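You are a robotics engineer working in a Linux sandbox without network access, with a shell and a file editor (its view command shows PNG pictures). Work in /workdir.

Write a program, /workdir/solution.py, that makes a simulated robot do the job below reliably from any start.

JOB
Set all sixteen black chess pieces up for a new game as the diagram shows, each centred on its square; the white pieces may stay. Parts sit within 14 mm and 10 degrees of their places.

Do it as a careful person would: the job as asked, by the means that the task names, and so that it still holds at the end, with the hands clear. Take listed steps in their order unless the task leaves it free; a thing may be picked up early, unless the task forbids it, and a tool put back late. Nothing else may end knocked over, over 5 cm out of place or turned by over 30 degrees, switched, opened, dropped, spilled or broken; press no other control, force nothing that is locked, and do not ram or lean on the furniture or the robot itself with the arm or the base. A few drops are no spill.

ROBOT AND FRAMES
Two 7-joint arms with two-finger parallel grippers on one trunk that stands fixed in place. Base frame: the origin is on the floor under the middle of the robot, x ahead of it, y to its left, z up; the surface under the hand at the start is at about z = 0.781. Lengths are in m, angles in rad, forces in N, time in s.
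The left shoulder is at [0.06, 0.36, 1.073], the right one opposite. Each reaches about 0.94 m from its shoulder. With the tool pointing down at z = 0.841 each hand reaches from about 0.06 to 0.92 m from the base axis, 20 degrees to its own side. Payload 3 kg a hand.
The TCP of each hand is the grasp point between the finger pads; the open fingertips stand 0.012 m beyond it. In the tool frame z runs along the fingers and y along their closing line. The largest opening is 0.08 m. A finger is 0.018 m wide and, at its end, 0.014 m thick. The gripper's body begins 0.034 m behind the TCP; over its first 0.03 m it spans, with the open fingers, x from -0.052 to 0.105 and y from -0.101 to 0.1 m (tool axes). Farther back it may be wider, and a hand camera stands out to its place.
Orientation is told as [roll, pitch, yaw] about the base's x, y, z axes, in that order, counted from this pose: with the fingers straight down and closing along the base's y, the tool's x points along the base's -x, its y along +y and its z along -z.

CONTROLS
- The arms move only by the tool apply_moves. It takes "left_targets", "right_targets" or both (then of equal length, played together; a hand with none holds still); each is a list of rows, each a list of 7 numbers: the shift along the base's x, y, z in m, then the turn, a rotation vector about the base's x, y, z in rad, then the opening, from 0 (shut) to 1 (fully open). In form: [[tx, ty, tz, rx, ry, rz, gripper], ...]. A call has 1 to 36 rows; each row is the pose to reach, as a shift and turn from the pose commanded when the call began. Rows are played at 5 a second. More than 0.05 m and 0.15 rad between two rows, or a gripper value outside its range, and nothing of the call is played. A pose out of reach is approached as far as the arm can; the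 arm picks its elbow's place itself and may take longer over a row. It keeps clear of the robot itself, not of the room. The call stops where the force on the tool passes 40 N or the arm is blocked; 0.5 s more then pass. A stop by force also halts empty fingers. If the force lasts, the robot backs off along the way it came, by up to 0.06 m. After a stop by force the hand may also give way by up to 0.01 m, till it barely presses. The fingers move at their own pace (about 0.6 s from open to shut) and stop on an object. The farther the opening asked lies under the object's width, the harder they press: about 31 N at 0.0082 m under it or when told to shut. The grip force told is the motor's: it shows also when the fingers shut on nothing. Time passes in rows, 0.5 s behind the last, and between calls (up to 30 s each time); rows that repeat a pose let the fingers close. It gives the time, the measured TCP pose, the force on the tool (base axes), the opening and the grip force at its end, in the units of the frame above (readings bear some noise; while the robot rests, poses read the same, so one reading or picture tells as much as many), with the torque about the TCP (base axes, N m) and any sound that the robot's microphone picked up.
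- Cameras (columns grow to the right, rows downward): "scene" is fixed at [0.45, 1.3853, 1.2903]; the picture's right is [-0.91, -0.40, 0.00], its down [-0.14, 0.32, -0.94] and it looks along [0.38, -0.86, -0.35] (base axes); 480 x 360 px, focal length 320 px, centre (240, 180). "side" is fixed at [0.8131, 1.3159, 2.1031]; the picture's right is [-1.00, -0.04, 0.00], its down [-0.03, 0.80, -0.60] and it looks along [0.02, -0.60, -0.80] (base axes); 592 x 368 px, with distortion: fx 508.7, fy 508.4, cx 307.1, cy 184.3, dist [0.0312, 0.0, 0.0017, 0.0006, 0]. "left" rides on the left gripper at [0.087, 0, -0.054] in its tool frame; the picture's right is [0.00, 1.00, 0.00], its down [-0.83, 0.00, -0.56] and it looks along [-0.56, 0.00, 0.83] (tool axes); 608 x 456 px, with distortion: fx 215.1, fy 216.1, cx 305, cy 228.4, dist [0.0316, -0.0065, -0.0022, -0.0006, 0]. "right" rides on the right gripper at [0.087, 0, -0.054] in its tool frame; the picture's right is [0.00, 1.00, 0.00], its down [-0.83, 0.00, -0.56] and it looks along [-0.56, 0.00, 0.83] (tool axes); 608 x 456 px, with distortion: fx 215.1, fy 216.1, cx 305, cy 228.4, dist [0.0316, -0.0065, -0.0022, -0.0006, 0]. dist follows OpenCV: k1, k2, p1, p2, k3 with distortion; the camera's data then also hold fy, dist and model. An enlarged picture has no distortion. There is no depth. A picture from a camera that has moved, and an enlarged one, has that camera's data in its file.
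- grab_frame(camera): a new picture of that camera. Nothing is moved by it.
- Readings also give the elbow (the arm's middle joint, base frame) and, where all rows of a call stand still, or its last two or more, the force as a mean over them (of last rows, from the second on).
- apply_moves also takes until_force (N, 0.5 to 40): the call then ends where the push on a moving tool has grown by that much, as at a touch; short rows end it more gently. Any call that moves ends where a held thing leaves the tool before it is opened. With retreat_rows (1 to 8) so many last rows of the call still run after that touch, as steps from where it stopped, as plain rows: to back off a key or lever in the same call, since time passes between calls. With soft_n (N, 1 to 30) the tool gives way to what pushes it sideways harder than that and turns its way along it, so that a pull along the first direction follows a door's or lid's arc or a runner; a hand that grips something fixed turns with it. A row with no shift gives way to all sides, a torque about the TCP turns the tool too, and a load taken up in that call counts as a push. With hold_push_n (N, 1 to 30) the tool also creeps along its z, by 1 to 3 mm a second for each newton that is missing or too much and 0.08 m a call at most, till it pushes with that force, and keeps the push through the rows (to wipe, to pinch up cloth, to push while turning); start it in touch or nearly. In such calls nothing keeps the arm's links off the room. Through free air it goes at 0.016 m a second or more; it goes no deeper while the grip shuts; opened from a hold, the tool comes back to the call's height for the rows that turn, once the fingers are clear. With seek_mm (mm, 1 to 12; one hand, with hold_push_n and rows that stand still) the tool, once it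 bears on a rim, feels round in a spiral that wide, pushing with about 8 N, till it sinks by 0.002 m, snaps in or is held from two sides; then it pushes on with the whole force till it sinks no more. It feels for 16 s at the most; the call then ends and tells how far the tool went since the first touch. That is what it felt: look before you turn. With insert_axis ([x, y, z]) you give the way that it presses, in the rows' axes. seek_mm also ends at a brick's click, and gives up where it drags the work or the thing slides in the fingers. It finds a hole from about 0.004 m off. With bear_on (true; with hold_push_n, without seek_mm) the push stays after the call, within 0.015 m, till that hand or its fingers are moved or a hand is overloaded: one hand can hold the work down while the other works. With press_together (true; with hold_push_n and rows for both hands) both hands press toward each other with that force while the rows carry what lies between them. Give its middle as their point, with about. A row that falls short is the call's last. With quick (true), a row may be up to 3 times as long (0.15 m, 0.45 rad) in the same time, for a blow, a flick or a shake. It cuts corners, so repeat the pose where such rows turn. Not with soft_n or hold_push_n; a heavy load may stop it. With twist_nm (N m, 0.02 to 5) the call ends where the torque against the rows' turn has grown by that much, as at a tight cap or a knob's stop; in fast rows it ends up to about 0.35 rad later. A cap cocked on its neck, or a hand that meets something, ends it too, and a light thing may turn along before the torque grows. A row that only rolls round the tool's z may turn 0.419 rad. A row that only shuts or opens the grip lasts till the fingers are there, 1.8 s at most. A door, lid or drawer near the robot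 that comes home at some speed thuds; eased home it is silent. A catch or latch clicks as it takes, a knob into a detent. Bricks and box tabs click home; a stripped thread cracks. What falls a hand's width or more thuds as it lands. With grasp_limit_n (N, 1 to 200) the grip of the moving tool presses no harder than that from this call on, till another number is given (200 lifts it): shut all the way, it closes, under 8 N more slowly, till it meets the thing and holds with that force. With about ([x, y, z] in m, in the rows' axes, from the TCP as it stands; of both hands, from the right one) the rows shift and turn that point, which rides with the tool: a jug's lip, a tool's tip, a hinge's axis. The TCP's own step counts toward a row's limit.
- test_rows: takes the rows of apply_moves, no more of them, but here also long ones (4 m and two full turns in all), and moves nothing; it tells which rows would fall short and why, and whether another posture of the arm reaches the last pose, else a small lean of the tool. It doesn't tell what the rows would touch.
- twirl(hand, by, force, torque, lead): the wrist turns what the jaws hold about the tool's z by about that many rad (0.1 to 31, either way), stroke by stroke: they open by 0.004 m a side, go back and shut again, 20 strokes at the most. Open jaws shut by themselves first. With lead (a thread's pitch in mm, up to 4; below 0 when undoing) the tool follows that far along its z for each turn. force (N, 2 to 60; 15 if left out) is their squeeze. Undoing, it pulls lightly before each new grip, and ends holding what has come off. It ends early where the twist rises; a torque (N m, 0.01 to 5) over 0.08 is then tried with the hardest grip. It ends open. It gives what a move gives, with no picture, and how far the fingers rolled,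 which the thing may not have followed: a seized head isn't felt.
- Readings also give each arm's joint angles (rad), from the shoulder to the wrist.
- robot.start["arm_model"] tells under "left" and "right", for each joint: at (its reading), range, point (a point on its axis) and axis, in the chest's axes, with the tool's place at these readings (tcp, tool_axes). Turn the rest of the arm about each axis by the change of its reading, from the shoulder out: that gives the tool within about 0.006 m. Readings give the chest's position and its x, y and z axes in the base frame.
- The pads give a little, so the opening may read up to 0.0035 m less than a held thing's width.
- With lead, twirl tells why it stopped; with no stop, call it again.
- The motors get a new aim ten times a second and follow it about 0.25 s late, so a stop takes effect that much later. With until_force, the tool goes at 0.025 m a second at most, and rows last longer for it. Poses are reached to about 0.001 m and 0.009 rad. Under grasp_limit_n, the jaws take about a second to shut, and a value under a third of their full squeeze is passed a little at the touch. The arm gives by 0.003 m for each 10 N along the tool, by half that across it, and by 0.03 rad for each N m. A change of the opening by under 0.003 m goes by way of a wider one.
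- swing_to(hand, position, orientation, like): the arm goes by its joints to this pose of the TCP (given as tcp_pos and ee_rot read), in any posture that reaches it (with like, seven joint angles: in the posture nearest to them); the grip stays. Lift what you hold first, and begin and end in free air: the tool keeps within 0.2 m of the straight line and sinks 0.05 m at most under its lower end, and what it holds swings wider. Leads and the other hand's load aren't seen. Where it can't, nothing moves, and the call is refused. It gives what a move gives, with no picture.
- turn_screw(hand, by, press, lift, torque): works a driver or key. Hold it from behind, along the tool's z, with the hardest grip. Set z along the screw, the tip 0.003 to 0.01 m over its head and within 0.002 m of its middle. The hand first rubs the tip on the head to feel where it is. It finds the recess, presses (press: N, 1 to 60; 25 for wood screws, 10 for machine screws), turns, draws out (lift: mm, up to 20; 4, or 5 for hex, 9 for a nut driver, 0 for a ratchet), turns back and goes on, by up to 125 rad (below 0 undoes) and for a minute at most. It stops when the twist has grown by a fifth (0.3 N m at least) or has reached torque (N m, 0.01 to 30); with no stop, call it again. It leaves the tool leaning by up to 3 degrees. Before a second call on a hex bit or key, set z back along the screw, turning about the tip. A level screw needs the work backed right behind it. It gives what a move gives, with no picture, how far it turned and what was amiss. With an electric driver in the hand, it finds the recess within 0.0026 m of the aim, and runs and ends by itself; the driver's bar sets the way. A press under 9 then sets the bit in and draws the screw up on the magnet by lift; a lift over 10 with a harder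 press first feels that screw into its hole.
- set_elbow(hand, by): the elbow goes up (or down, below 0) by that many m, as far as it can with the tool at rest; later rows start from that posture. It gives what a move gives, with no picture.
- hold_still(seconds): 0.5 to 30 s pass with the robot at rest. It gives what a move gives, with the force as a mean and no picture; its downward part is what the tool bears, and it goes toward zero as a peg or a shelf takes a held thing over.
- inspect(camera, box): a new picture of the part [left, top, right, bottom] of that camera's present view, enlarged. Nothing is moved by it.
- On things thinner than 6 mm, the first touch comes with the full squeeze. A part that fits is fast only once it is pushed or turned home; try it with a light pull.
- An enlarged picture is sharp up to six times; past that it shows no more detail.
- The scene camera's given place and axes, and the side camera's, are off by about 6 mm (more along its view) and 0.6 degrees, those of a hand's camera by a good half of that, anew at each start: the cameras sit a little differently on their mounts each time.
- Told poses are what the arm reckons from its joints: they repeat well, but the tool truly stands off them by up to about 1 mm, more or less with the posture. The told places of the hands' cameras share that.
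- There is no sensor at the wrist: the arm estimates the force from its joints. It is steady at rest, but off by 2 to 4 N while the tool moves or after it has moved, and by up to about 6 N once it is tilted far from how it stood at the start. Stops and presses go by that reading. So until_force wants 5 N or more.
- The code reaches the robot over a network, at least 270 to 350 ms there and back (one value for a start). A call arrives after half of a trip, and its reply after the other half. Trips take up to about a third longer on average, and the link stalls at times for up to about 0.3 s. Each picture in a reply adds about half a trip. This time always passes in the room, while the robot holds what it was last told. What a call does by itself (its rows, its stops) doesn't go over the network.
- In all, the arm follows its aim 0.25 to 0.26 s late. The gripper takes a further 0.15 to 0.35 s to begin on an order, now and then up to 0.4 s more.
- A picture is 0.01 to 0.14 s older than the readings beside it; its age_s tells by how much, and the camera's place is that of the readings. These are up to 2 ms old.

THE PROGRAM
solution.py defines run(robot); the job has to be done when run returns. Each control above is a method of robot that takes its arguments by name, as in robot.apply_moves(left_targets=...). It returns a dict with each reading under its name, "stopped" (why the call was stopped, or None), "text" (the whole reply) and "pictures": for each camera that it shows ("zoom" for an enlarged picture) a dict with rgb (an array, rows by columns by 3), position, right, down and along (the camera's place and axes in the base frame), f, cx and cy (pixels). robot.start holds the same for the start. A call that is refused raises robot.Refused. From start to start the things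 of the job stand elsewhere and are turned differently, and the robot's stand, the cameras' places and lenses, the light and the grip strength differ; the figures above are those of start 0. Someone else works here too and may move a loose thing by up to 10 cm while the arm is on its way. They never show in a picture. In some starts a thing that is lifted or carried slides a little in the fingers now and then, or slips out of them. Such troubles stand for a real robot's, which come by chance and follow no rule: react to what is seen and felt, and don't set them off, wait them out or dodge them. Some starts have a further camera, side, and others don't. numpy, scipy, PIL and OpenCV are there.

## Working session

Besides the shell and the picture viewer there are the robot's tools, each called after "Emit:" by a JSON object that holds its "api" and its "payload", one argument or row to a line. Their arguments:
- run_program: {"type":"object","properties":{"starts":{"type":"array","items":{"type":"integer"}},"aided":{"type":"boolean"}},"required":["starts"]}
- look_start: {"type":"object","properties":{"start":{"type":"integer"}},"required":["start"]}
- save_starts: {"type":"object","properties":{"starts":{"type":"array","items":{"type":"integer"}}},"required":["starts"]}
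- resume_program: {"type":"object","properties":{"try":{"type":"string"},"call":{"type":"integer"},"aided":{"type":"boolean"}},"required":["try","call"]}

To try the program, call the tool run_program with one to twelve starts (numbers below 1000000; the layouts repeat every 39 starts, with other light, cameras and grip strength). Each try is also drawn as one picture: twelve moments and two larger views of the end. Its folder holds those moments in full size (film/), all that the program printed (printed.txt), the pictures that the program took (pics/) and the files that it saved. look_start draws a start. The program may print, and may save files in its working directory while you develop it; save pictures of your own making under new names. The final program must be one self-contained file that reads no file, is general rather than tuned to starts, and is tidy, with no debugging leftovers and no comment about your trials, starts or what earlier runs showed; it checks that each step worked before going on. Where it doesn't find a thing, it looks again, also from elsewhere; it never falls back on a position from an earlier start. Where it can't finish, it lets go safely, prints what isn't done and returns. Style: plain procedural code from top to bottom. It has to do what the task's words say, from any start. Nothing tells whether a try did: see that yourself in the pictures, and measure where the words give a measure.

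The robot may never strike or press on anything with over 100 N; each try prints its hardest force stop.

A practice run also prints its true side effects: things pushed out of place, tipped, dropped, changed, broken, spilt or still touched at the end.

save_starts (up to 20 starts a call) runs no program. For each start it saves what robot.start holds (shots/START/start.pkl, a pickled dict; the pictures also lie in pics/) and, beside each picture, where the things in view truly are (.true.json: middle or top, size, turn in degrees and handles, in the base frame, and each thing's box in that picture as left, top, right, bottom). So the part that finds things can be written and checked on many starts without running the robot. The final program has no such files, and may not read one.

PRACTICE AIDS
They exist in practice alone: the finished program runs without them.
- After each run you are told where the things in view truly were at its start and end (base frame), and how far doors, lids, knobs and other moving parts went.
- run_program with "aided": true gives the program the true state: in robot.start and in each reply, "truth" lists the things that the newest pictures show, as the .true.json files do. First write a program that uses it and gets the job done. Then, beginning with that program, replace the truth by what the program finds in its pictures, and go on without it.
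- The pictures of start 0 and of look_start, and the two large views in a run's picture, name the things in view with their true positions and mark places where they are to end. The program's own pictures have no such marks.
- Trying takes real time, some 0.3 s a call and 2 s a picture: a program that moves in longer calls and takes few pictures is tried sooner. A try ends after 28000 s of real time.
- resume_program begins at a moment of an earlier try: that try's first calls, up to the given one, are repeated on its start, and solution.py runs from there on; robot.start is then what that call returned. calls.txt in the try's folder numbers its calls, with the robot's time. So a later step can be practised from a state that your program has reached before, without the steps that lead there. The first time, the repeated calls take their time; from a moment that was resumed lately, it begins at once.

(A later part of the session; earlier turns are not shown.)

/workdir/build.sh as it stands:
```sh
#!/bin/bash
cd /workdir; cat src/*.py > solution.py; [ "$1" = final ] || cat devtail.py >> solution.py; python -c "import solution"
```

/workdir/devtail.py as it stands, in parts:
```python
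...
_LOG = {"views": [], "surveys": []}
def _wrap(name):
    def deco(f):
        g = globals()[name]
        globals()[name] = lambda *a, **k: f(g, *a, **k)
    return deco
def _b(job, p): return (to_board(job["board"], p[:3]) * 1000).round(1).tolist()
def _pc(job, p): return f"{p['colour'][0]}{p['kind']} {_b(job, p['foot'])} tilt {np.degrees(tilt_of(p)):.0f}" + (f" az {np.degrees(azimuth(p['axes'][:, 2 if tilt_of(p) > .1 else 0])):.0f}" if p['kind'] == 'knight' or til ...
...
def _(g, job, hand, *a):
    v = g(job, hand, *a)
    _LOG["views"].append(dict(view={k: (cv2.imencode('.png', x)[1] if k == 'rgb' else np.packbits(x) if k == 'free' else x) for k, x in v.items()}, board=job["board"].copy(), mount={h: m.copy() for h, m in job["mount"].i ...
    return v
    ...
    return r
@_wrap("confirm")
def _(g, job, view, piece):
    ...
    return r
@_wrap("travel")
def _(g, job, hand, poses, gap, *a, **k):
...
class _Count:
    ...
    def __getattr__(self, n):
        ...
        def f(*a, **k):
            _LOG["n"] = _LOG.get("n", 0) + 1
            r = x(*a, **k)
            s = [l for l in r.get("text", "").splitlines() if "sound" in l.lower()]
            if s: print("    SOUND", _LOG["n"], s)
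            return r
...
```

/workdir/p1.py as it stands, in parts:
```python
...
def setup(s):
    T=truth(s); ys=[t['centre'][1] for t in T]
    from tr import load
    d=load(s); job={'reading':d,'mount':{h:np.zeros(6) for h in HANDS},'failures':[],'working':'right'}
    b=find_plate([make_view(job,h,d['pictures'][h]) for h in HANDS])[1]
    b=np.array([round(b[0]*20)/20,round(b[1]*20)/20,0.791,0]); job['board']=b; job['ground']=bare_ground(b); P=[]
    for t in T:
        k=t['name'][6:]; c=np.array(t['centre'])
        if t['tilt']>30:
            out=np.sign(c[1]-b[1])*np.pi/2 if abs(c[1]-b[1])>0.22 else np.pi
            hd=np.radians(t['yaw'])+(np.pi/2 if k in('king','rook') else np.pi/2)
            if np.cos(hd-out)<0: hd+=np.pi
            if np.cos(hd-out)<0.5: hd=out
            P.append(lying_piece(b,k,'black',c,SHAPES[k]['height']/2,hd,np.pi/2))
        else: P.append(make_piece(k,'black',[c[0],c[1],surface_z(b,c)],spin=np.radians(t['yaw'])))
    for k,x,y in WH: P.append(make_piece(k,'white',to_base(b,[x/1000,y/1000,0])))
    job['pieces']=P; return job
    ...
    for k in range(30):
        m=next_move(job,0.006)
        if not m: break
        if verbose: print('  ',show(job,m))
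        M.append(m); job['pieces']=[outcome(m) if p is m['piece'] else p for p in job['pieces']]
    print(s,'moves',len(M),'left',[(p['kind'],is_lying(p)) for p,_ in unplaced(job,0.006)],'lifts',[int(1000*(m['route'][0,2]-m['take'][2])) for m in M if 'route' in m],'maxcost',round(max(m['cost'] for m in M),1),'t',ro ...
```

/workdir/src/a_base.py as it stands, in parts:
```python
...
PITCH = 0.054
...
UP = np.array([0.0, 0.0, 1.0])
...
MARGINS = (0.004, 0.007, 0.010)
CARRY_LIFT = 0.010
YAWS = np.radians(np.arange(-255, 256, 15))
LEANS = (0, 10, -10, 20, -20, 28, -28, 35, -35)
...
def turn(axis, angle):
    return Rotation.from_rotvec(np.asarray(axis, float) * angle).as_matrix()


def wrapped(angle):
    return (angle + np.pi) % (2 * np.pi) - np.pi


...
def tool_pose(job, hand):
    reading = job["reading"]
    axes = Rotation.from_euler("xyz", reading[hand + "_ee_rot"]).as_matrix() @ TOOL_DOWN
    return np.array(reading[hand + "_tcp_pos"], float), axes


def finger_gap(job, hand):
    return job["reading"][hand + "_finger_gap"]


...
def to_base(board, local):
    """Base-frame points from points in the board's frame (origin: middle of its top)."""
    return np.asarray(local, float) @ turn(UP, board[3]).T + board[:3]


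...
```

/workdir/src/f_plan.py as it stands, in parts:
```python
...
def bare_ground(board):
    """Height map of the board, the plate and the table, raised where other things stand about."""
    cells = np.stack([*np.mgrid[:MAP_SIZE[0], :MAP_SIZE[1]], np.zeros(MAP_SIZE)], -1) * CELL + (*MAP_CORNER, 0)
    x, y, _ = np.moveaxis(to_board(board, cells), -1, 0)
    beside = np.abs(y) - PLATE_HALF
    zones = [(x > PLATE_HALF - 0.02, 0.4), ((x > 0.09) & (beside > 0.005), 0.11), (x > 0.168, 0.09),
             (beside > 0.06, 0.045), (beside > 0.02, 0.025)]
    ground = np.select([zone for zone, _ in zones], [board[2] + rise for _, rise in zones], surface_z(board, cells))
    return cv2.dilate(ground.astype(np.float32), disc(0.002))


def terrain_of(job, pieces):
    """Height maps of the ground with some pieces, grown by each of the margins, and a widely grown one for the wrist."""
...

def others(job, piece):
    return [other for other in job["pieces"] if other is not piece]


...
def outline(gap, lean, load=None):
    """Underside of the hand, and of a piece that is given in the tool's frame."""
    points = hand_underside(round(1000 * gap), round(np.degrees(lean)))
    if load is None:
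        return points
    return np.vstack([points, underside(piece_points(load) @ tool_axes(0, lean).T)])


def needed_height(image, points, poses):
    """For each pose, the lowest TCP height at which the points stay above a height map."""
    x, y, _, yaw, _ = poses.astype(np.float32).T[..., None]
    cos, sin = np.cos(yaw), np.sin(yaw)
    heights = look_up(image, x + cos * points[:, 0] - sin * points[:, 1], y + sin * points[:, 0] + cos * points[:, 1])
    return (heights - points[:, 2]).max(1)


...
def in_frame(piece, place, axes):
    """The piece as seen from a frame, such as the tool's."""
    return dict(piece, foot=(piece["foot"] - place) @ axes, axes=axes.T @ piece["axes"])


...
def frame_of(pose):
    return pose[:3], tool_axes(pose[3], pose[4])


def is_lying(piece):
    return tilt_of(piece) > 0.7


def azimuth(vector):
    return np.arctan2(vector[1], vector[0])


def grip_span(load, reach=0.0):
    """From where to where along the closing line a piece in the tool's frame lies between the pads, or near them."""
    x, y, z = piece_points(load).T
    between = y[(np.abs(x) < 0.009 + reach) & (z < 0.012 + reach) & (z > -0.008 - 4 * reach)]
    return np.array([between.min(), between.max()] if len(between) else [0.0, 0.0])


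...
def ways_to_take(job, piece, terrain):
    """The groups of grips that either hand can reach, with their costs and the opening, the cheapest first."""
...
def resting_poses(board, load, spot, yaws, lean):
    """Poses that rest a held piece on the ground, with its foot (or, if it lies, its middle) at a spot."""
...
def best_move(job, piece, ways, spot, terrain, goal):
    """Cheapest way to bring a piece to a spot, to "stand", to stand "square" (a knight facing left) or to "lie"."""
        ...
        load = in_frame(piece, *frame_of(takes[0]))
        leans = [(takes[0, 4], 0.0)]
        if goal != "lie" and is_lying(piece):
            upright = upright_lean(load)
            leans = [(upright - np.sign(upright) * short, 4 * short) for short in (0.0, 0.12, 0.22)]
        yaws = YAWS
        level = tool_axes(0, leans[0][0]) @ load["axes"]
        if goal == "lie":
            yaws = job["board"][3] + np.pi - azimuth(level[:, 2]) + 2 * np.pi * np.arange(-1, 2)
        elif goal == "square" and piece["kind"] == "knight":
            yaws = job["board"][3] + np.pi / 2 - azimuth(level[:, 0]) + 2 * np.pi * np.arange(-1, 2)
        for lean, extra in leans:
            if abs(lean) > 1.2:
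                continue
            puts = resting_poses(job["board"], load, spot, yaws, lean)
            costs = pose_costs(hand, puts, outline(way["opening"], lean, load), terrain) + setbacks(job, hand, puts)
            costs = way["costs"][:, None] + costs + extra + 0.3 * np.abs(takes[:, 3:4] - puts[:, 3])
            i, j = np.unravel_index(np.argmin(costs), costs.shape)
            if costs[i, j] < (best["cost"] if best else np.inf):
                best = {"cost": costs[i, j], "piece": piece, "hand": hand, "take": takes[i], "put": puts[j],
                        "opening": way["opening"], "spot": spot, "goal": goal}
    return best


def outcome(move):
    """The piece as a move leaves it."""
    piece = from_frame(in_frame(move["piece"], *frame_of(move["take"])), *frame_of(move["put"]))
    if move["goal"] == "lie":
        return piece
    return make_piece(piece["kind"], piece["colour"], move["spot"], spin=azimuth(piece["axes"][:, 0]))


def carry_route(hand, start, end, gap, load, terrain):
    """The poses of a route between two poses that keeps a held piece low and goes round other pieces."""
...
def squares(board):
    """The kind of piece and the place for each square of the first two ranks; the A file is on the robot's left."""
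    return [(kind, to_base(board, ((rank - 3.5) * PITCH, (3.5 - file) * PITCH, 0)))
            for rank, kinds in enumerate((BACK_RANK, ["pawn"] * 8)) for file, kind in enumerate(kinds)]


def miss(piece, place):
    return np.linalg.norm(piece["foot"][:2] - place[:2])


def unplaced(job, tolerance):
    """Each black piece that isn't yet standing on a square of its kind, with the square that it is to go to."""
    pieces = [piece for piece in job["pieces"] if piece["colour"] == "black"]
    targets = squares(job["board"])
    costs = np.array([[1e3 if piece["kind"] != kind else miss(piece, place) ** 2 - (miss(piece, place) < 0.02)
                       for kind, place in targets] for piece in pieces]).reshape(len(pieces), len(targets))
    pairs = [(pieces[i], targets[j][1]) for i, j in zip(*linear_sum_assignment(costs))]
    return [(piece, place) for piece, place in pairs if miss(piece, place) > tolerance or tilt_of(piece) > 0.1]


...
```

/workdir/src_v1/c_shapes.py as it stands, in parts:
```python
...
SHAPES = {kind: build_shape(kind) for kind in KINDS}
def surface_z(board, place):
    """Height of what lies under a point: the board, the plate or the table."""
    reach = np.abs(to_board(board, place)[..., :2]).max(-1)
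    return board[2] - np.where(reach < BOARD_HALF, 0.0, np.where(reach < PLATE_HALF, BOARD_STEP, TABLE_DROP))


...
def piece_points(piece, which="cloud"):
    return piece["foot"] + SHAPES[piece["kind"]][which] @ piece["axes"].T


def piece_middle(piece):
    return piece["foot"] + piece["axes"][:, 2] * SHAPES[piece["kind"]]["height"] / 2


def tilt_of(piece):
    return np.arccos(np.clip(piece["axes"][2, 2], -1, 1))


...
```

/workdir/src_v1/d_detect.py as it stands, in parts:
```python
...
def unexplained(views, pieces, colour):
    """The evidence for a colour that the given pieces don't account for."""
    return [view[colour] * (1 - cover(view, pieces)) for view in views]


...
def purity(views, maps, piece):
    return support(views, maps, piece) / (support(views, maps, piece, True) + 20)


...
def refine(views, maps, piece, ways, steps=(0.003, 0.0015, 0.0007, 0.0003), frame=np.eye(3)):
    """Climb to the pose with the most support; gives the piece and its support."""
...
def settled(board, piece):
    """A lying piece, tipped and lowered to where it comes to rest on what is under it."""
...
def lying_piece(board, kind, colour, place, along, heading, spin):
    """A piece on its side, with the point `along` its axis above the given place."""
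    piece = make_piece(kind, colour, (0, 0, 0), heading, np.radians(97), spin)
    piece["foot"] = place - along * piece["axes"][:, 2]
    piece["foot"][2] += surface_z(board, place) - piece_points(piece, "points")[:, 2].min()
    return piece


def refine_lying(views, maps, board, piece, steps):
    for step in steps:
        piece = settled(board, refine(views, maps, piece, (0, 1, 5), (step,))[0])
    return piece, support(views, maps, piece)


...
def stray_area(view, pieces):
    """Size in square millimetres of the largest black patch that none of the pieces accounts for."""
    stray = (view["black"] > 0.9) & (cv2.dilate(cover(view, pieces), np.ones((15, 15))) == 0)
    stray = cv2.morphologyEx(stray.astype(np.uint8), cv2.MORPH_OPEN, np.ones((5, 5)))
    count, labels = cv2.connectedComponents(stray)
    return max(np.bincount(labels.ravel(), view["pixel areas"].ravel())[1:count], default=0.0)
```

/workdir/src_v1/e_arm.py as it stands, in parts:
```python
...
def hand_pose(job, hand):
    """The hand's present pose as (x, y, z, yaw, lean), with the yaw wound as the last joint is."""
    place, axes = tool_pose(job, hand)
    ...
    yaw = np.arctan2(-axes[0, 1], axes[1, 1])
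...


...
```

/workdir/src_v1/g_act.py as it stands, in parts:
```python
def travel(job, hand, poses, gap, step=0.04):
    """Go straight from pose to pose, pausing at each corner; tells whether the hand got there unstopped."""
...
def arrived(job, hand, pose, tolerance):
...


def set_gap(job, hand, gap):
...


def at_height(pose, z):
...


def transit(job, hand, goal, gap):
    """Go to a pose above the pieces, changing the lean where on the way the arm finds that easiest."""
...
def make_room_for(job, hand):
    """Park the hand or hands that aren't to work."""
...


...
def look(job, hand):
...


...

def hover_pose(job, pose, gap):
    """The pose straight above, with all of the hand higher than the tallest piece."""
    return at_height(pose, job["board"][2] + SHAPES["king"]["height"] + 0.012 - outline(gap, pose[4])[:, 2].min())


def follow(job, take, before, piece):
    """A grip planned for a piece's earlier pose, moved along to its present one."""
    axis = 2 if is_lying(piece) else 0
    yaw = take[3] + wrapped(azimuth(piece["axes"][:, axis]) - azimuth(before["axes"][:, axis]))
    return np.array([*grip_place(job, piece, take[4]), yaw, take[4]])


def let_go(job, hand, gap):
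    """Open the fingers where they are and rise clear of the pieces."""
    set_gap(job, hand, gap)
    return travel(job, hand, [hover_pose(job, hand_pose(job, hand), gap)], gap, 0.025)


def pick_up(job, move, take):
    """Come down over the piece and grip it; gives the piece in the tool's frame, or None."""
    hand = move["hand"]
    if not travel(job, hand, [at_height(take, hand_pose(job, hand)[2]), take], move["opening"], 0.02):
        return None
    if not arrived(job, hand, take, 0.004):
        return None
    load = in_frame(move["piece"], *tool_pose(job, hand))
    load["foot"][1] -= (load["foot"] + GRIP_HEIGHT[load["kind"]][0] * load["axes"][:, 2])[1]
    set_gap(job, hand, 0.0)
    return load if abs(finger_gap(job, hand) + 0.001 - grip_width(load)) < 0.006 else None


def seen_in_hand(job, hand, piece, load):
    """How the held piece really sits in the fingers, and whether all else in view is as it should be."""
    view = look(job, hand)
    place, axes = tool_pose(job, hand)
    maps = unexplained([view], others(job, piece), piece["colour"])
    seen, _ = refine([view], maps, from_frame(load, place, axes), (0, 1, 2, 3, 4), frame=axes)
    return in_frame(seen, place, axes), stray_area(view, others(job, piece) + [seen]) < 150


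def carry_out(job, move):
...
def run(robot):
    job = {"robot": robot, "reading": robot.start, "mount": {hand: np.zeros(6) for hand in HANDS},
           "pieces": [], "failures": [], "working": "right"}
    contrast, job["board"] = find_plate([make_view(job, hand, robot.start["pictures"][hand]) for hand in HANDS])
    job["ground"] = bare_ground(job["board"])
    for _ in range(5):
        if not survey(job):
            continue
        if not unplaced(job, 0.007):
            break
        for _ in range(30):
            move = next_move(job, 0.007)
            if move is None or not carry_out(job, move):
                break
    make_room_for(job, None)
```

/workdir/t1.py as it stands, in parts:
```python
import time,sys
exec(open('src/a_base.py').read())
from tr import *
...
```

View /workdir/v/a.png

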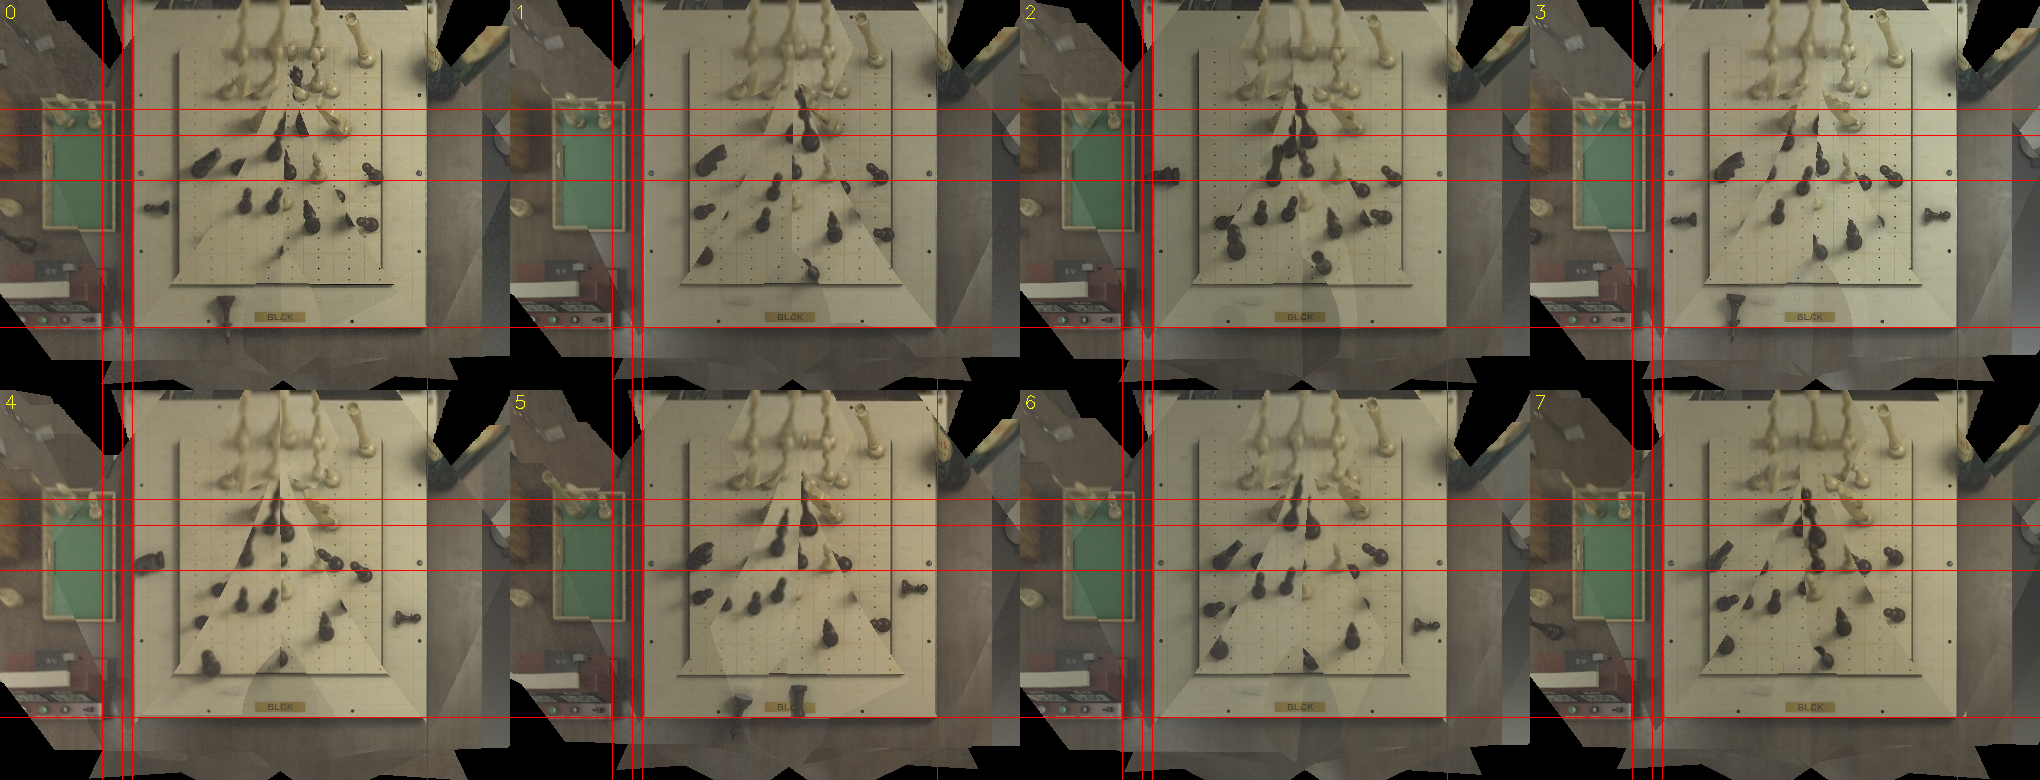

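```bash
cd /workdir && python - <<'E'
s=open('src/f_plan.py').read()
s=s.replace('((x > 0.09) & (beside > 0.005), 0.11)','((x > 0.135) & (beside > -0.005), 0.11)')
s=s.replace('''            yaws = job["board"][3] + np.pi - azimuth(level[:, 2]) + 2 * np.pi * np.arange(-1, 2)''','''            yaws = job["board"][3] + np.radians([-495, -225, -135, 135, 225, 495]) - azimuth(level[:, 2])''')
a=s.index('def unplaced')
s=s[:a]+'''def unplaced(job):
    """Each black piece that isn't yet standing on a square of its kind, with the square that it is to go to."""
    pieces = [piece for piece in job["pieces"] if piece["colour"] == "black"]
    targets = squares(job["board"])
    costs = np.array([[1e3 if piece["kind"] != kind else miss(piece, place) ** 2 - (miss(piece, place) < 0.02)
                       for kind, place in targets] for piece in pieces]).reshape(len(pieces), len(targets))
    pairs = [(pieces[i], targets[j][1]) for i, j in zip(*linear_sum_assignment(costs))]
    return [(piece, place) for piece, place in pairs if miss(piece, place) > MAX_MISS or tilt_of(piece) > MAX_TILT]


def has_room(job, piece, spot):
    """Whether a piece could stand at a spot without touching another."""
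    return all(np.linalg.norm(piece_points(other, "points")[:, :2] - spot[:2], axis=1).min()
               > SHAPES[piece["kind"]]["radius"] + 0.007 for other in others(job, piece))


def spare_spots(job, piece, square, taken=()):
    """Free places on the front margin and the near ranks where a piece can wait, the handiest first."""
    xs = (-0.255, *((np.arange(4) - 3.5) * PITCH))
    spots = to_base(job["board"], [(x, y, 0) for x in xs for y in (np.arange(6) - 2.5) * PITCH])
    spots[:, 2] = surface_z(job["board"], spots)
    spots = [spot for spot in spots if has_room(job, piece, spot) and miss(piece, spot) > 0.03
             and all(np.linalg.norm(spot - place) > 0.045 for place in (square, *taken))]
    return sorted(spots, key=lambda spot: miss(piece, spot) + 1.5 * np.linalg.norm(spot - square))


def cheapest(moves, count):
    """The cheapest of the first few moves that are possible."""
    return min(itertools.islice(filter(None, moves), count), key=lambda move: move["cost"], default=None)


def dearer(move, extra):
    return move and dict(move, cost=move["cost"] + extra)


def onward(job, move, terrain, spots, goal):
    """The move, with the cost of a second one that takes the piece on to one of the spots; None if there is none."""
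    if move is None:
        return None
    piece = outcome(move)
    ways = ways_to_take(job, piece, terrain)
    second = cheapest((best_move(job, piece, ways, spot, terrain, goal) for spot in spots), 6)
    return second and dearer(move, second["cost"])


def raising_move(job, piece, square):
    """A move that stands a lying piece up, or else lays it where it can be stood up."""
    terrain = terrain_of(job, others(job, piece))
    ways = ways_to_take(job, piece, terrain)
    spots = spare_spots(job, piece, square)
    if piece["kind"] != "knight" and has_room(job, piece, square):
        spots.insert(0, square)
    direct = cheapest((dearer(best_move(job, piece, ways, spot, terrain, "stand"), 1.5 * (spot is not square))
                       for spot in spots), 16)
    if direct and direct["cost"] < 9:
        return direct
    laying = (best_move(job, piece, ways, spot, terrain, "lie") for spot in spots)
    indirect = cheapest((onward(job, move, terrain, spots, "stand") for move in laying), 8)
    return cheapest([direct, dearer(indirect, 3.0)], 2)


def in_the_way(job, piece, move):
    """Whether a piece stands where the hand takes or puts another."""
    image = terrain_of(job, [piece])["maps"][0]
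    load = in_frame(move["piece"], *frame_of(move["take"]))
    return any(needed_height(image, outline(move["opening"], pose[4], held), pose[None])[0] > pose[2] + 0.0005
               for pose, held in ((move["take"], None), (move["put"], load)))


def clearing_move(job, piece, square):
    """A move that takes a standing black piece out of the way of raising a lying one."""
    standing = [other for other in job["pieces"] if other["colour"] == "black" and not is_lying(other)]
    fixed = [other for other in job["pieces"] if not any(other is one for one in standing)]
    plan = raising_move(dict(job, pieces=fixed), piece, square)
    for blocker in [other for other in standing if plan and in_the_way(job, other, plan)]:
        terrain = terrain_of(job, others(job, blocker))
        ways = ways_to_take(job, blocker, terrain)
        goals = [(place, "square") for other, place in unplaced(job) if other is blocker and has_room(job, other, place)]
        goals += [(spot, "stand") for spot in spare_spots(job, blocker, blocker["foot"])]
        for spot, goal in goals:
            move = best_move(job, blocker, ways, spot, terrain, goal)
            if move and not in_the_way(job, outcome(move), plan):
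                return move
    return None


def placing_move(job, todo):
    """The easiest move of a standing piece to its square; the back rank is filled first where that can be done."""
    options = []
    for piece, square in todo:
        if has_room(job, piece, square):
            terrain = terrain_of(job, others(job, piece))
            move = best_move(job, piece, ways_to_take(job, piece, terrain), square, terrain, "square")
            if move:
                options.append((dearer(move, 2.0 * (piece["kind"] == "pawn")), terrain))
    moves = []
    for move, terrain in sorted(options, key=lambda option: option[0]["cost"])[:6]:
        load = in_frame(move["piece"], *frame_of(move["take"]))
        moves.append(dearer(move, carry_route(move["hand"], move["take"], move["put"], move["opening"], load, terrain)[1]))
    return cheapest(moves, 6)


def waiting_move(job, todo):
    """A move of a standing piece to a spare spot, to free a square or to get a better grip from there."""
    wanted = [square for _, square in todo]
    for piece, square in sorted(todo, key=lambda pair: min(miss(pair[0], place) for place in wanted)):
        terrain = terrain_of(job, others(job, piece))
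        ways = ways_to_take(job, piece, terrain)
        moves = (best_move(job, piece, ways, spot, terrain, "stand") for spot in spare_spots(job, piece, square, wanted))
        if has_room(job, piece, square):
            moves = (onward(job, move, terrain, [square], "square") for move in moves)
        move = cheapest(moves, 4)
        if move:
            return move
    return None


def next_move(job):
    """The next thing to do; lying pieces come first, while there is most room."""
    todo = unplaced(job)
    for plan, (piece, square) in itertools.product((raising_move, clearing_move), todo):
        move = is_lying(piece) and plan(job, piece, square)
        if move:
            return move
    standing = [(piece, square) for piece, square in todo if not is_lying(piece)]
    return placing_move(job, standing) or waiting_move(job, standing)
'''
open('src/f_plan.py','w').write(s)
s=open('src/a_base.py').read()
s=s.replace('CARRY_LIFT = 0.010','CARRY_LIFT = 0.010\nMAX_MISS, MAX_TILT = 0.007, np.radians(10)')
open('src/a_base.py','w').write(s)
s=open('p1.py').read()
s=s.replace('next_move(job,0.006)','next_move(job)').replace('unplaced(job,0.006)','unplaced(job)')
s=s.replace("P.append(lying_piece(b,k,'black',c,SHAPES[k]['height']/2,hd,np.pi/2))","P.append(settled(b,lying_piece(b,k,'black',c,SHAPES[k]['height']/2,hd,np.pi/2)))")
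s=s.replace("        if verbose: print","        m['route']=carry_route(m['hand'],m['take'],m['put'],m['opening'],in_frame(m['piece'],*frame_of(m['take'])),terrain_of(job,others(job,m['piece'])))[0]\n        if verbose or is_lying(m['piece']) or m['goal']!='square': print")
open('p1.py','w').write(s)
E
(python p1.py 1 2 3 4 5 6 7 13 17 18 20 > /tmp/a.txt 2>&1 &  python p1.py 22 23 24 25 26 28 30 32 33 36 37 > /tmp/b.txt 2>&1; wait); cat /tmp/a.txt /tmp/b.txt
```

```text
   pawn   lie    l [-106, 274]->[-263, -143] yaw 79->-135 lean -12->-12 open 35 cost 14.0 lift 74
   pawn   stand  l [-263, -143]->[-136, -135] yaw -135->0 lean -48->39 open 35 cost 11.1 lift 57
1 moves 17 left [] lifts [73, 57, 10, 46, 10, 10, 10, 11, 10, 14, 54, 10, 21, 25, 28, 63, 63] maxcost 14.0 t 29
   rook   lie    r [-288, -38]->[-270, -96] yaw 4->45 lean -12->-12 open 40 cost 8.2 lift 10
   rook   stand  l [-270, -96]->[-258, -30] yaw -135->-135 lean -42->40 open 40 cost 6.2 lift 45
2 moves 18 left [] lifts [10, 45, 10, 10, 10, 10, 10, 10, 22, 10, 12, 12, 12, 12, 63, 63, 39, 63] maxcost 8.2 t 27
   rook   lie    r [-278, 1]->[-204, -150] yaw -2->45 lean -12->-12 open 40 cost 8.2 lift 20
   rook   stand  l [-204, -150]->[-190, -194] yaw -135->-105 lean -48->34 open 40 cost 5.0 lift 45
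   pawn   lie    r [-95, -276]->[-197, -73] yaw 98->-45 lean 0->0 open 35 cost 11.2 lift 27
   pawn   stand  r [-197, -73]->[-189, 80] yaw 135->105 lean -48->39 open 35 cost 6.7 lift 32
3 moves 19 left [] lifts [20, 45, 27, 32, 10, 10, 10, 10, 10, 11, 10, 26, 11, 12, 10, 63, 63, 42, 63] maxcost 11.2 t 26
   king   stand  r [-307, 112]->[-269, -23] yaw 172->165 lean -42->42 open 38 cost 6.3 lift 75
   pawn   lie    l [-65, 269]->[-197, -143] yaw 91->-135 lean -12->-12 open 35 cost 10.9 lift 83
   pawn   stand  l [-197, -143]->[-254, 136] yaw -135->-120 lean -48->39 open 35 cost 6.8 lift 52
4 moves 19 left [] lifts [74, 82, 52, 10, 10, 35, 10, 10, 10, 35, 10, 10, 10, 29, 10, 12, 40, 63, 82] maxcost 10.9 t 24
   pawn   lie    l [-94, 273]->[-263, -143] yaw -96->45 lean -12->-12 open 35 cost 10.6 lift 71
   pawn   stand  l [-263, -143]->[-135, -26] yaw -135->-90 lean -48->39 open 35 cost 6.7 lift 80
   pawn   lie    r [2, -268]->[-143, -197] yaw 66->45 lean 0->0 open 35 cost 9.0 lift 20
   pawn   stand  l [-143, -197]->[-188, 28] yaw -135->-120 lean -48->39 open 35 cost 6.7 lift 72
5 moves 19 left [] lifts [70, 79, 20, 71, 10, 10, 10, 10, 10, 18, 10, 10, 10, 11, 13, 10, 11, 63, 40] maxcost 10.6 t 24
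   rook   stand  r [-276, -50]->[-191, -185] yaw 161->120 lean -42->40 open 40 cost 5.3 lift 60
   pawn   stand  r [-49, -141]->[-81, -81] yaw 0->0 lean 0->0 open 29 cost 0.1 lift 10
   pawn   stand  r [-107, -207]->[-27, -135] yaw 105->60 lean 10->10 open 29 cost 0.7 lift 10
   pawn   lie    r [-13, -273]->[-263, 73] yaw 64->45 lean 0->0 open 35 cost 9.3 lift 53
   pawn   stand  l [-263, 73]->[-134, 136] yaw -135->-135 lean -48->39 open 35 cost 7.4 lift 75
6 moves 19 left [] lifts [60, 10, 10, 10, 10, 53, 75, 10, 10, 12, 10, 10, 10, 10, 21, 40, 63, 63, 40] maxcost 9.3 t 29
   pawn   lie    r [13, -264]->[-263, 35] yaw 117->-45 lean -12->-12 open 35 cost 9.5 lift 44
   pawn   stand  r [-263, 35]->[-254, -136] yaw 135->120 lean -48->39 open 35 cost 6.3 lift 33
   pawn   lie    r [-56, -276]->[-263, 35] yaw 72->-45 lean -12->-12 open 35 cost 9.0 lift 43
   pawn   stand  r [-263, 35]->[-189, -136] yaw 135->90 lean -48->39 open 35 cost 6.8 lift 55
7 moves 20 left [] lifts [44, 32, 42, 55, 10, 25, 10, 10, 25, 10, 10, 10, 10, 14, 31, 62, 63, 61, 63, 44] maxcost 9.5 t 28
13 moves 15 left [('knight', np.True_)] lifts [10, 10, 10, 10, 10, 10, 10, 10, 10, 10, 12, 12, 63, 49, 63] maxcost 6.0 t 229
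   king   stand  r [-308, 119]->[-270, -23] yaw 178->165 lean -42->42 open 38 cost 7.2 lift 76
   pawn   lie    r [-33, -276]->[-263, 89] yaw 124->-45 lean -12->-12 open 35 cost 10.8 lift 89
   pawn   stand  r [-263, 89]->[-188, 134] yaw 135->120 lean -48->39 open 35 cost 6.3 lift 42
17 moves 19 left [] lifts [76, 88, 42, 10, 10, 10, 43, 20, 10, 10, 14, 13, 10, 21, 12, 27, 63, 63, 39] maxcost 10.8 t 14
   rook   stand  r [-281, -15]->[-189, -189] yaw 158->150 lean -48->40 open 40 cost 6.0 lift 55
18 moves 16 left [] lifts [54, 10, 10, 10, 10, 10, 10, 12, 10, 12, 12, 63, 63, 63, 40, 63] maxcost 6.8 t 11
   king   lie    r [-307, 159]->[-208, 46] yaw 7->-45 lean -12->-12 open 38 cost 8.1 lift 20
   king   stand  r [-208, 46]->[-195, 33] yaw 135->135 lean -35->49 open 39 cost 6.0 lift 67
   pawn   lie    r [-32, -272]->[-263, 143] yaw -57->135 lean -12->-12 open 35 cost 9.7 lift 76
   pawn   stand  r [-263, 143]->[-255, -136] yaw 135->105 lean -48->39 open 35 cost 6.4 lift 35
20 moves 20 left [] lifts [20, 66, 75, 35, 10, 10, 10, 29, 10, 21, 10, 10, 12, 54, 10, 40, 63, 63, 63, 89] maxcost 9.7 t 14
   king   stand  r [-306, 145]->[-268, 27] yaw 185->180 lean -48->36 open 38 cost 7.9 lift 71
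   pawn   lie    l [-90, 273]->[-197, -143] yaw -75->45 lean 0->0 open 35 cost 10.3 lift 83
   pawn   stand  l [-197, -143]->[-254, 136] yaw -135->-120 lean -48->39 open 35 cost 6.7 lift 59
   pawn   lie    r [-77, -276]->[-263, -143] yaw 97->45 lean -12->-12 open 35 cost 9.2 lift 20
   pawn   stand  l [-263, -143]->[-189, 82] yaw -135->-105 lean -48->39 open 35 cost 6.8 lift 80
22 moves 21 left [] lifts [71, 82, 58, 19, 79, 10, 10, 20, 10, 10, 10, 10, 10, 10, 11, 26, 10, 40, 63, 39, 82] maxcost 10.3 t 33
   knight lie    l [-4, 251]->[-238, -64] yaw -78->45 lean 0->0 open 49 cost 17.9 lift 81
   knight stand  l [-261, -89]->[-185, -133] yaw -135->0 lean -48->47 open 52 cost 10.4 lift 54
   pawn   lie    r [-102, -275]->[-263, -19] yaw 78->-45 lean 0->0 open 35 cost 12.3 lift 39
   pawn   stand  r [-263, -19]->[-255, -136] yaw 135->75 lean -48->39 open 35 cost 8.2 lift 53
23 moves 19 left [] lifts [80, 53, 39, 52, 10, 10, 10, 10, 54, 10, 26, 12, 17, 58, 11, 63, 40, 63, 89] maxcost 17.9 t 26
   pawn   stand  r [-21, -195]->[-81, -81] yaw 30->30 lean 0->0 open 29 cost 0.3 lift 10
   pawn   lie    r [-114, -247]->[-242, 14] yaw -53->135 lean -10->-10 open 45 cost 8.9 lift 71
   pawn   stand  r [-263, 35]->[-134, -136] yaw 135->120 lean -48->39 open 35 cost 6.1 lift 73
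24 moves 18 left [] lifts [10, 10, 10, 71, 73, 10, 10, 10, 10, 10, 28, 12, 12, 11, 63, 63, 63, 40] maxcost 8.9 t 28
   king   lie    r [-265, 81]->[-228, 108] yaw 141->135 lean 10->10 open 53 cost 8.5 lift 18
   king   stand  r [-274, 154]->[-190, -26] yaw 135->135 lean -48->49 open 39 cost 4.9 lift 76
   rook   stand  r [-284, -13]->[-192, -186] yaw 156->135 lean -42->40 open 40 cost 5.3 lift 55
   pawn   lie    r [-50, -271]->[-263, -89] yaw 76->45 lean -12->-12 open 35 cost 10.0 lift 43
   pawn   stand  l [-263, -89]->[-254, 136] yaw -135->-120 lean -48->39 open 35 cost 6.7 lift 33
25 moves 19 left [] lifts [18, 75, 54, 42, 32, 10, 10, 10, 26, 10, 10, 12, 10, 12, 10, 40, 42, 63, 82] maxcost 10.0 t 25
   king   lie    r [-308, 122]->[-208, 100] yaw 187->135 lean -0->-0 open 38 cost 8.3 lift 20
   king   stand  r [-208, 100]->[-195, -129] yaw 135->135 lean -42->42 open 39 cost 5.8 lift 67
26 moves 18 left [] lifts [20, 66, 10, 28, 10, 10, 10, 11, 29, 10, 12, 12, 17, 41, 63, 58, 63, 63] maxcost 8.3 t 23
   pawn   lie    r [-125, -248]->[-242, 14] yaw -52->135 lean -10->-10 open 45 cost 10.4 lift 36
   pawn   stand  r [-263, 35]->[-255, -136] yaw 135->90 lean -48->39 open 35 cost 7.2 lift 32
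28 moves 18 left [] lifts [36, 32, 10, 10, 10, 10, 10, 10, 10, 10, 10, 10, 12, 10, 42, 63, 82, 63] maxcost 10.4 t 23
   rook   stand  l [-288, -61]->[-191, -193] yaw -153->-120 lean -48->34 open 40 cost 5.5 lift 55
   pawn   lie    l [-105, 276]->[-263, -19] yaw -52->-45 lean -12->-12 open 35 cost 10.7 lift 35
   pawn   stand  r [-263, -19]->[-255, 26] yaw 135->90 lean -48->39 open 35 cost 8.3 lift 32
30 moves 18 left [] lifts [55, 34, 32, 10, 10, 10, 10, 10, 10, 10, 10, 10, 10, 21, 26, 41, 63, 63] maxcost 10.7 t 23
   rook   stand  l [-284, -16]->[-189, -194] yaw -155->-90 lean -48->34 open 40 cost 6.7 lift 55
32 moves 16 left [] lifts [55, 10, 10, 17, 10, 10, 26, 11, 10, 10, 12, 10, 12, 63, 40, 63] maxcost 7.0 t 19
   pawn   lie    r [6, -268]->[-263, -19] yaw 129->-45 lean 0->0 open 35 cost 10.6 lift 27
   pawn   stand  r [-263, -19]->[-254, -136] yaw 135->120 lean -48->39 open 35 cost 6.4 lift 41
33 moves 18 left [] lifts [27, 40, 10, 10, 10, 10, 10, 10, 10, 10, 29, 10, 10, 10, 63, 43, 82, 63] maxcost 10.6 t 25
   rook   lie    r [-292, -26]->[-270, -96] yaw 0->45 lean -12->-12 open 40 cost 8.4 lift 10
   rook   stand  l [-270, -96]->[-258, 24] yaw -135->-135 lean -42->40 open 40 cost 6.2 lift 45
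36 moves 18 left [] lifts [10, 45, 10, 20, 10, 10, 10, 10, 10, 10, 10, 10, 12, 29, 12, 49, 63, 63] maxcost 8.4 t 23
   king   stand  r [-303, 160]->[-202, -20] yaw 178->150 lean -42->42 open 38 cost 5.1 lift 83
   rook   stand  r [-289, 1]->[-191, -185] yaw 186->120 lean -42->40 open 40 cost 8.5 lift 55
37 moves 16 left [] lifts [82, 54, 10, 10, 10, 10, 10, 10, 30, 10, 10, 10, 10, 14, 63, 39] maxcost 8.5 t 18
```

```bash
cd /workdir && python - <<'E'
s=open('src/f_plan.py').read()
s=s.replace('''                        "opening": way["opening"], "spot": spot, "goal": goal}
    return best
''','''                        "opening": way["opening"], "spot": spot, "goal": goal}
    return dearer(best, 6 * miss(piece, spot) * is_lying(piece))
''')
open('src/f_plan.py','w').write(s)
s=open('src/g_act.py').read()
a=s.index('def others'); b=s.index('def run')
s=s[:a]+'''def hover_pose(job, pose, gap):
    """The pose straight above, with all of the hand higher than the tallest piece."""
    return at_height(pose, job["board"][2] + SHAPES["king"]["height"] + 0.012 - outline(gap, pose[4])[:, 2].min())


def viewing_pose(job, pose, gap):
    """A pose above another from which the hand's camera sees what is below it."""
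    return hover_pose(job, np.append(pose[:4], np.clip(pose[4], *np.radians([-20, 20]))), gap)


def confirm(job, hand, piece):
    """Bring a piece's pose up to date from a close look; tells whether all in that view is as it should be."""
    view = look(job, hand)
    maps = unexplained([view], others(job, piece), piece["colour"])
    if is_lying(piece):
        seen, _ = refine_lying([view], maps, job["board"], piece, (0.003, 0.0015, 0.0007, 0.0003))
    else:
        seen, _ = refine([view], maps, piece, (0, 1))
    if purity([view], maps, seen) < 0.55 or miss(seen, piece["foot"]) > 0.015:
        return False
    piece.update(seen)
    return stray_area(view, job["pieces"]) < 150


def follow(take, before, piece):
    """A grip planned for a piece's earlier pose, moved along to its present one."""
    axis = 2 if is_lying(piece) else 0
    swing = wrapped(azimuth(piece["axes"][:, axis]) - azimuth(before["axes"][:, axis]))
    place = piece["foot"] + turn(UP, swing) @ (take[:3] - before["foot"])
    return np.array([place[0], place[1], take[2], take[3] + swing, take[4]])


def let_go(job, hand, gap):
    """Open the fingers where they are and rise clear of the pieces."""
    set_gap(job, hand, gap)
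    pose = hand_pose(job, hand)
    return travel(job, hand, [at_height(pose, max(pose[2], hover_pose(job, pose, gap)[2]))], gap, 0.025)


def pick_up(job, move, take):
    """Come down over the piece and grip it; gives the piece in the tool's frame, or None."""
    hand, opening = move["hand"], move["opening"]
    if not travel(job, hand, [hover_pose(job, take, opening), take], opening, 0.02) or not arrived(job, hand, take, 0.004):
        return None
    load = in_frame(move["piece"], *tool_pose(job, hand))
    span = grip_span(load)
    load["foot"][1] -= span.mean()
    set_gap(job, hand, 0.0)
    return load if abs(finger_gap(job, hand) + 0.001 - np.ptp(span)) < 0.3 * np.ptp(span) else None


def carry_out(job, move):
    """Do one move, checking each step; tells whether the known places of the pieces still hold."""
    hand, piece, opening = move["hand"], move["piece"], move["opening"]
    make_room_for(job, hand)
    if not transit(job, hand, viewing_pose(job, move["take"], opening), opening):
        job["failures"].append((hand, move["take"]))
        return False
    before = dict(piece)
    if not confirm(job, hand, piece):
        return False
    take = follow(move["take"], before, piece)
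    if np.linalg.norm(take[:3] - move["take"][:3]) > 0.004 or abs(take[3] - move["take"][3]) > 0.2:
        return True
    load = pick_up(job, move, take)
    if load is None:
        job["failures"].append((hand, move["take"]))
        let_go(job, hand, opening)
        return False
    route, _ = carry_route(hand, take, move["put"], opening, load, terrain_of(job, others(job, piece)))
    put = resting_poses(job["board"], load, move["spot"], move["put"][3], move["put"][4])
    if not (travel(job, hand, route, 0.0, 0.025) and travel(job, hand, [at_height(put, route[-1, 2]), put], 0.0, 0.012)):
        let_go(job, hand, opening)
        return False
    piece.update(outcome(dict(move, take=take, put=put)))
    if not let_go(job, hand, opening):
        return False
    if abs(put[4]) > 0.4 and not travel(job, hand, [viewing_pose(job, put, opening)], opening):
        return False
    return confirm(job, hand, piece)


'''+s[b:].replace(', 0.007)',')')
open('src/g_act.py','w').write(s)
s=open('devtail.py').read()
s=s.replace('unplaced(job, 0.007)','unplaced(job)')
a=s.index('@_wrap("confirm")'); b=s.index('@_wrap("travel")')
s=s[:a]+'''def _true(job, piece):
    T = _LOG.get("truth")
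    if not T: return ""
    T = T["things"] if isinstance(T, dict) else T
    t = min(T, key=lambda t: np.linalg.norm(np.array(t["centre"]) - piece_middle(piece)))
    return f" TRUE {t['name']} d {((piece_middle(piece) - t['centre']) * 1000).round(1)} yaw {t['yaw']} tilt {t['tilt']}"
@_wrap("look")
def _(g, job, hand):
    v = _LOG["last"] = g(job, hand); return v
@_wrap("confirm")
def _(g, job, hand, piece):
    b = dict(piece); r = g(job, hand, piece); view = _LOG.pop("last"); maps = unexplained([view], others(job, piece), piece["colour"])
    print(f"    confirm v{len(_LOG['views']) - 1} {r} shift {((piece['foot'] - b['foot']) * 1000).round(1)[:2]} purity {purity([view], maps, piece):.2f} stray {stray_area(view, job['pieces']):.0f}", _pc(job, piece), _true(job, piece))
    return r
@_wrap("pick_up")
def _(g, job, m, take):
    r = g(job, m, take); h = m["hand"]; e = hand_pose(job, h) - take
    print(f"    pick {r is not None} err {(e[:3] * 1000).round(1)} {np.degrees(e[3:]).round(1)} gap {finger_gap(job, h) * 1000:.1f} exp {np.ptp(grip_span(in_frame(m['piece'], *frame_of(take)))) * 1000:.1f} F {job['reading'][h + '_force']} q {np.round(job['reading'][h + '_joint angles'], 2)}")
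    return r
@_wrap("let_go")
def _(g, job, h, *a):
    p = hand_pose(job, h)
    print(f"    letgo at {_b(job, p)} {np.degrees(p[3:]).round(1)} gap {finger_gap(job, h) * 1000:.1f} F {job['reading'][h + '_force']} q {np.round(job['reading'][h + '_joint angles'], 2)}")
    return g(job, h, *a)
'''+s[b:]
s=s.replace('''            s = [l for l in r.get("text"''','''            if r.get("truth"): _LOG["truth"] = r["truth"]
            s = [l for l in r.get("text"''').replace("truth=job['reading'].get('truth')","truth=_LOG.get('truth')")
open('devtail.py','w').write(s)
E
./build.sh
```

```text
(no output)
```

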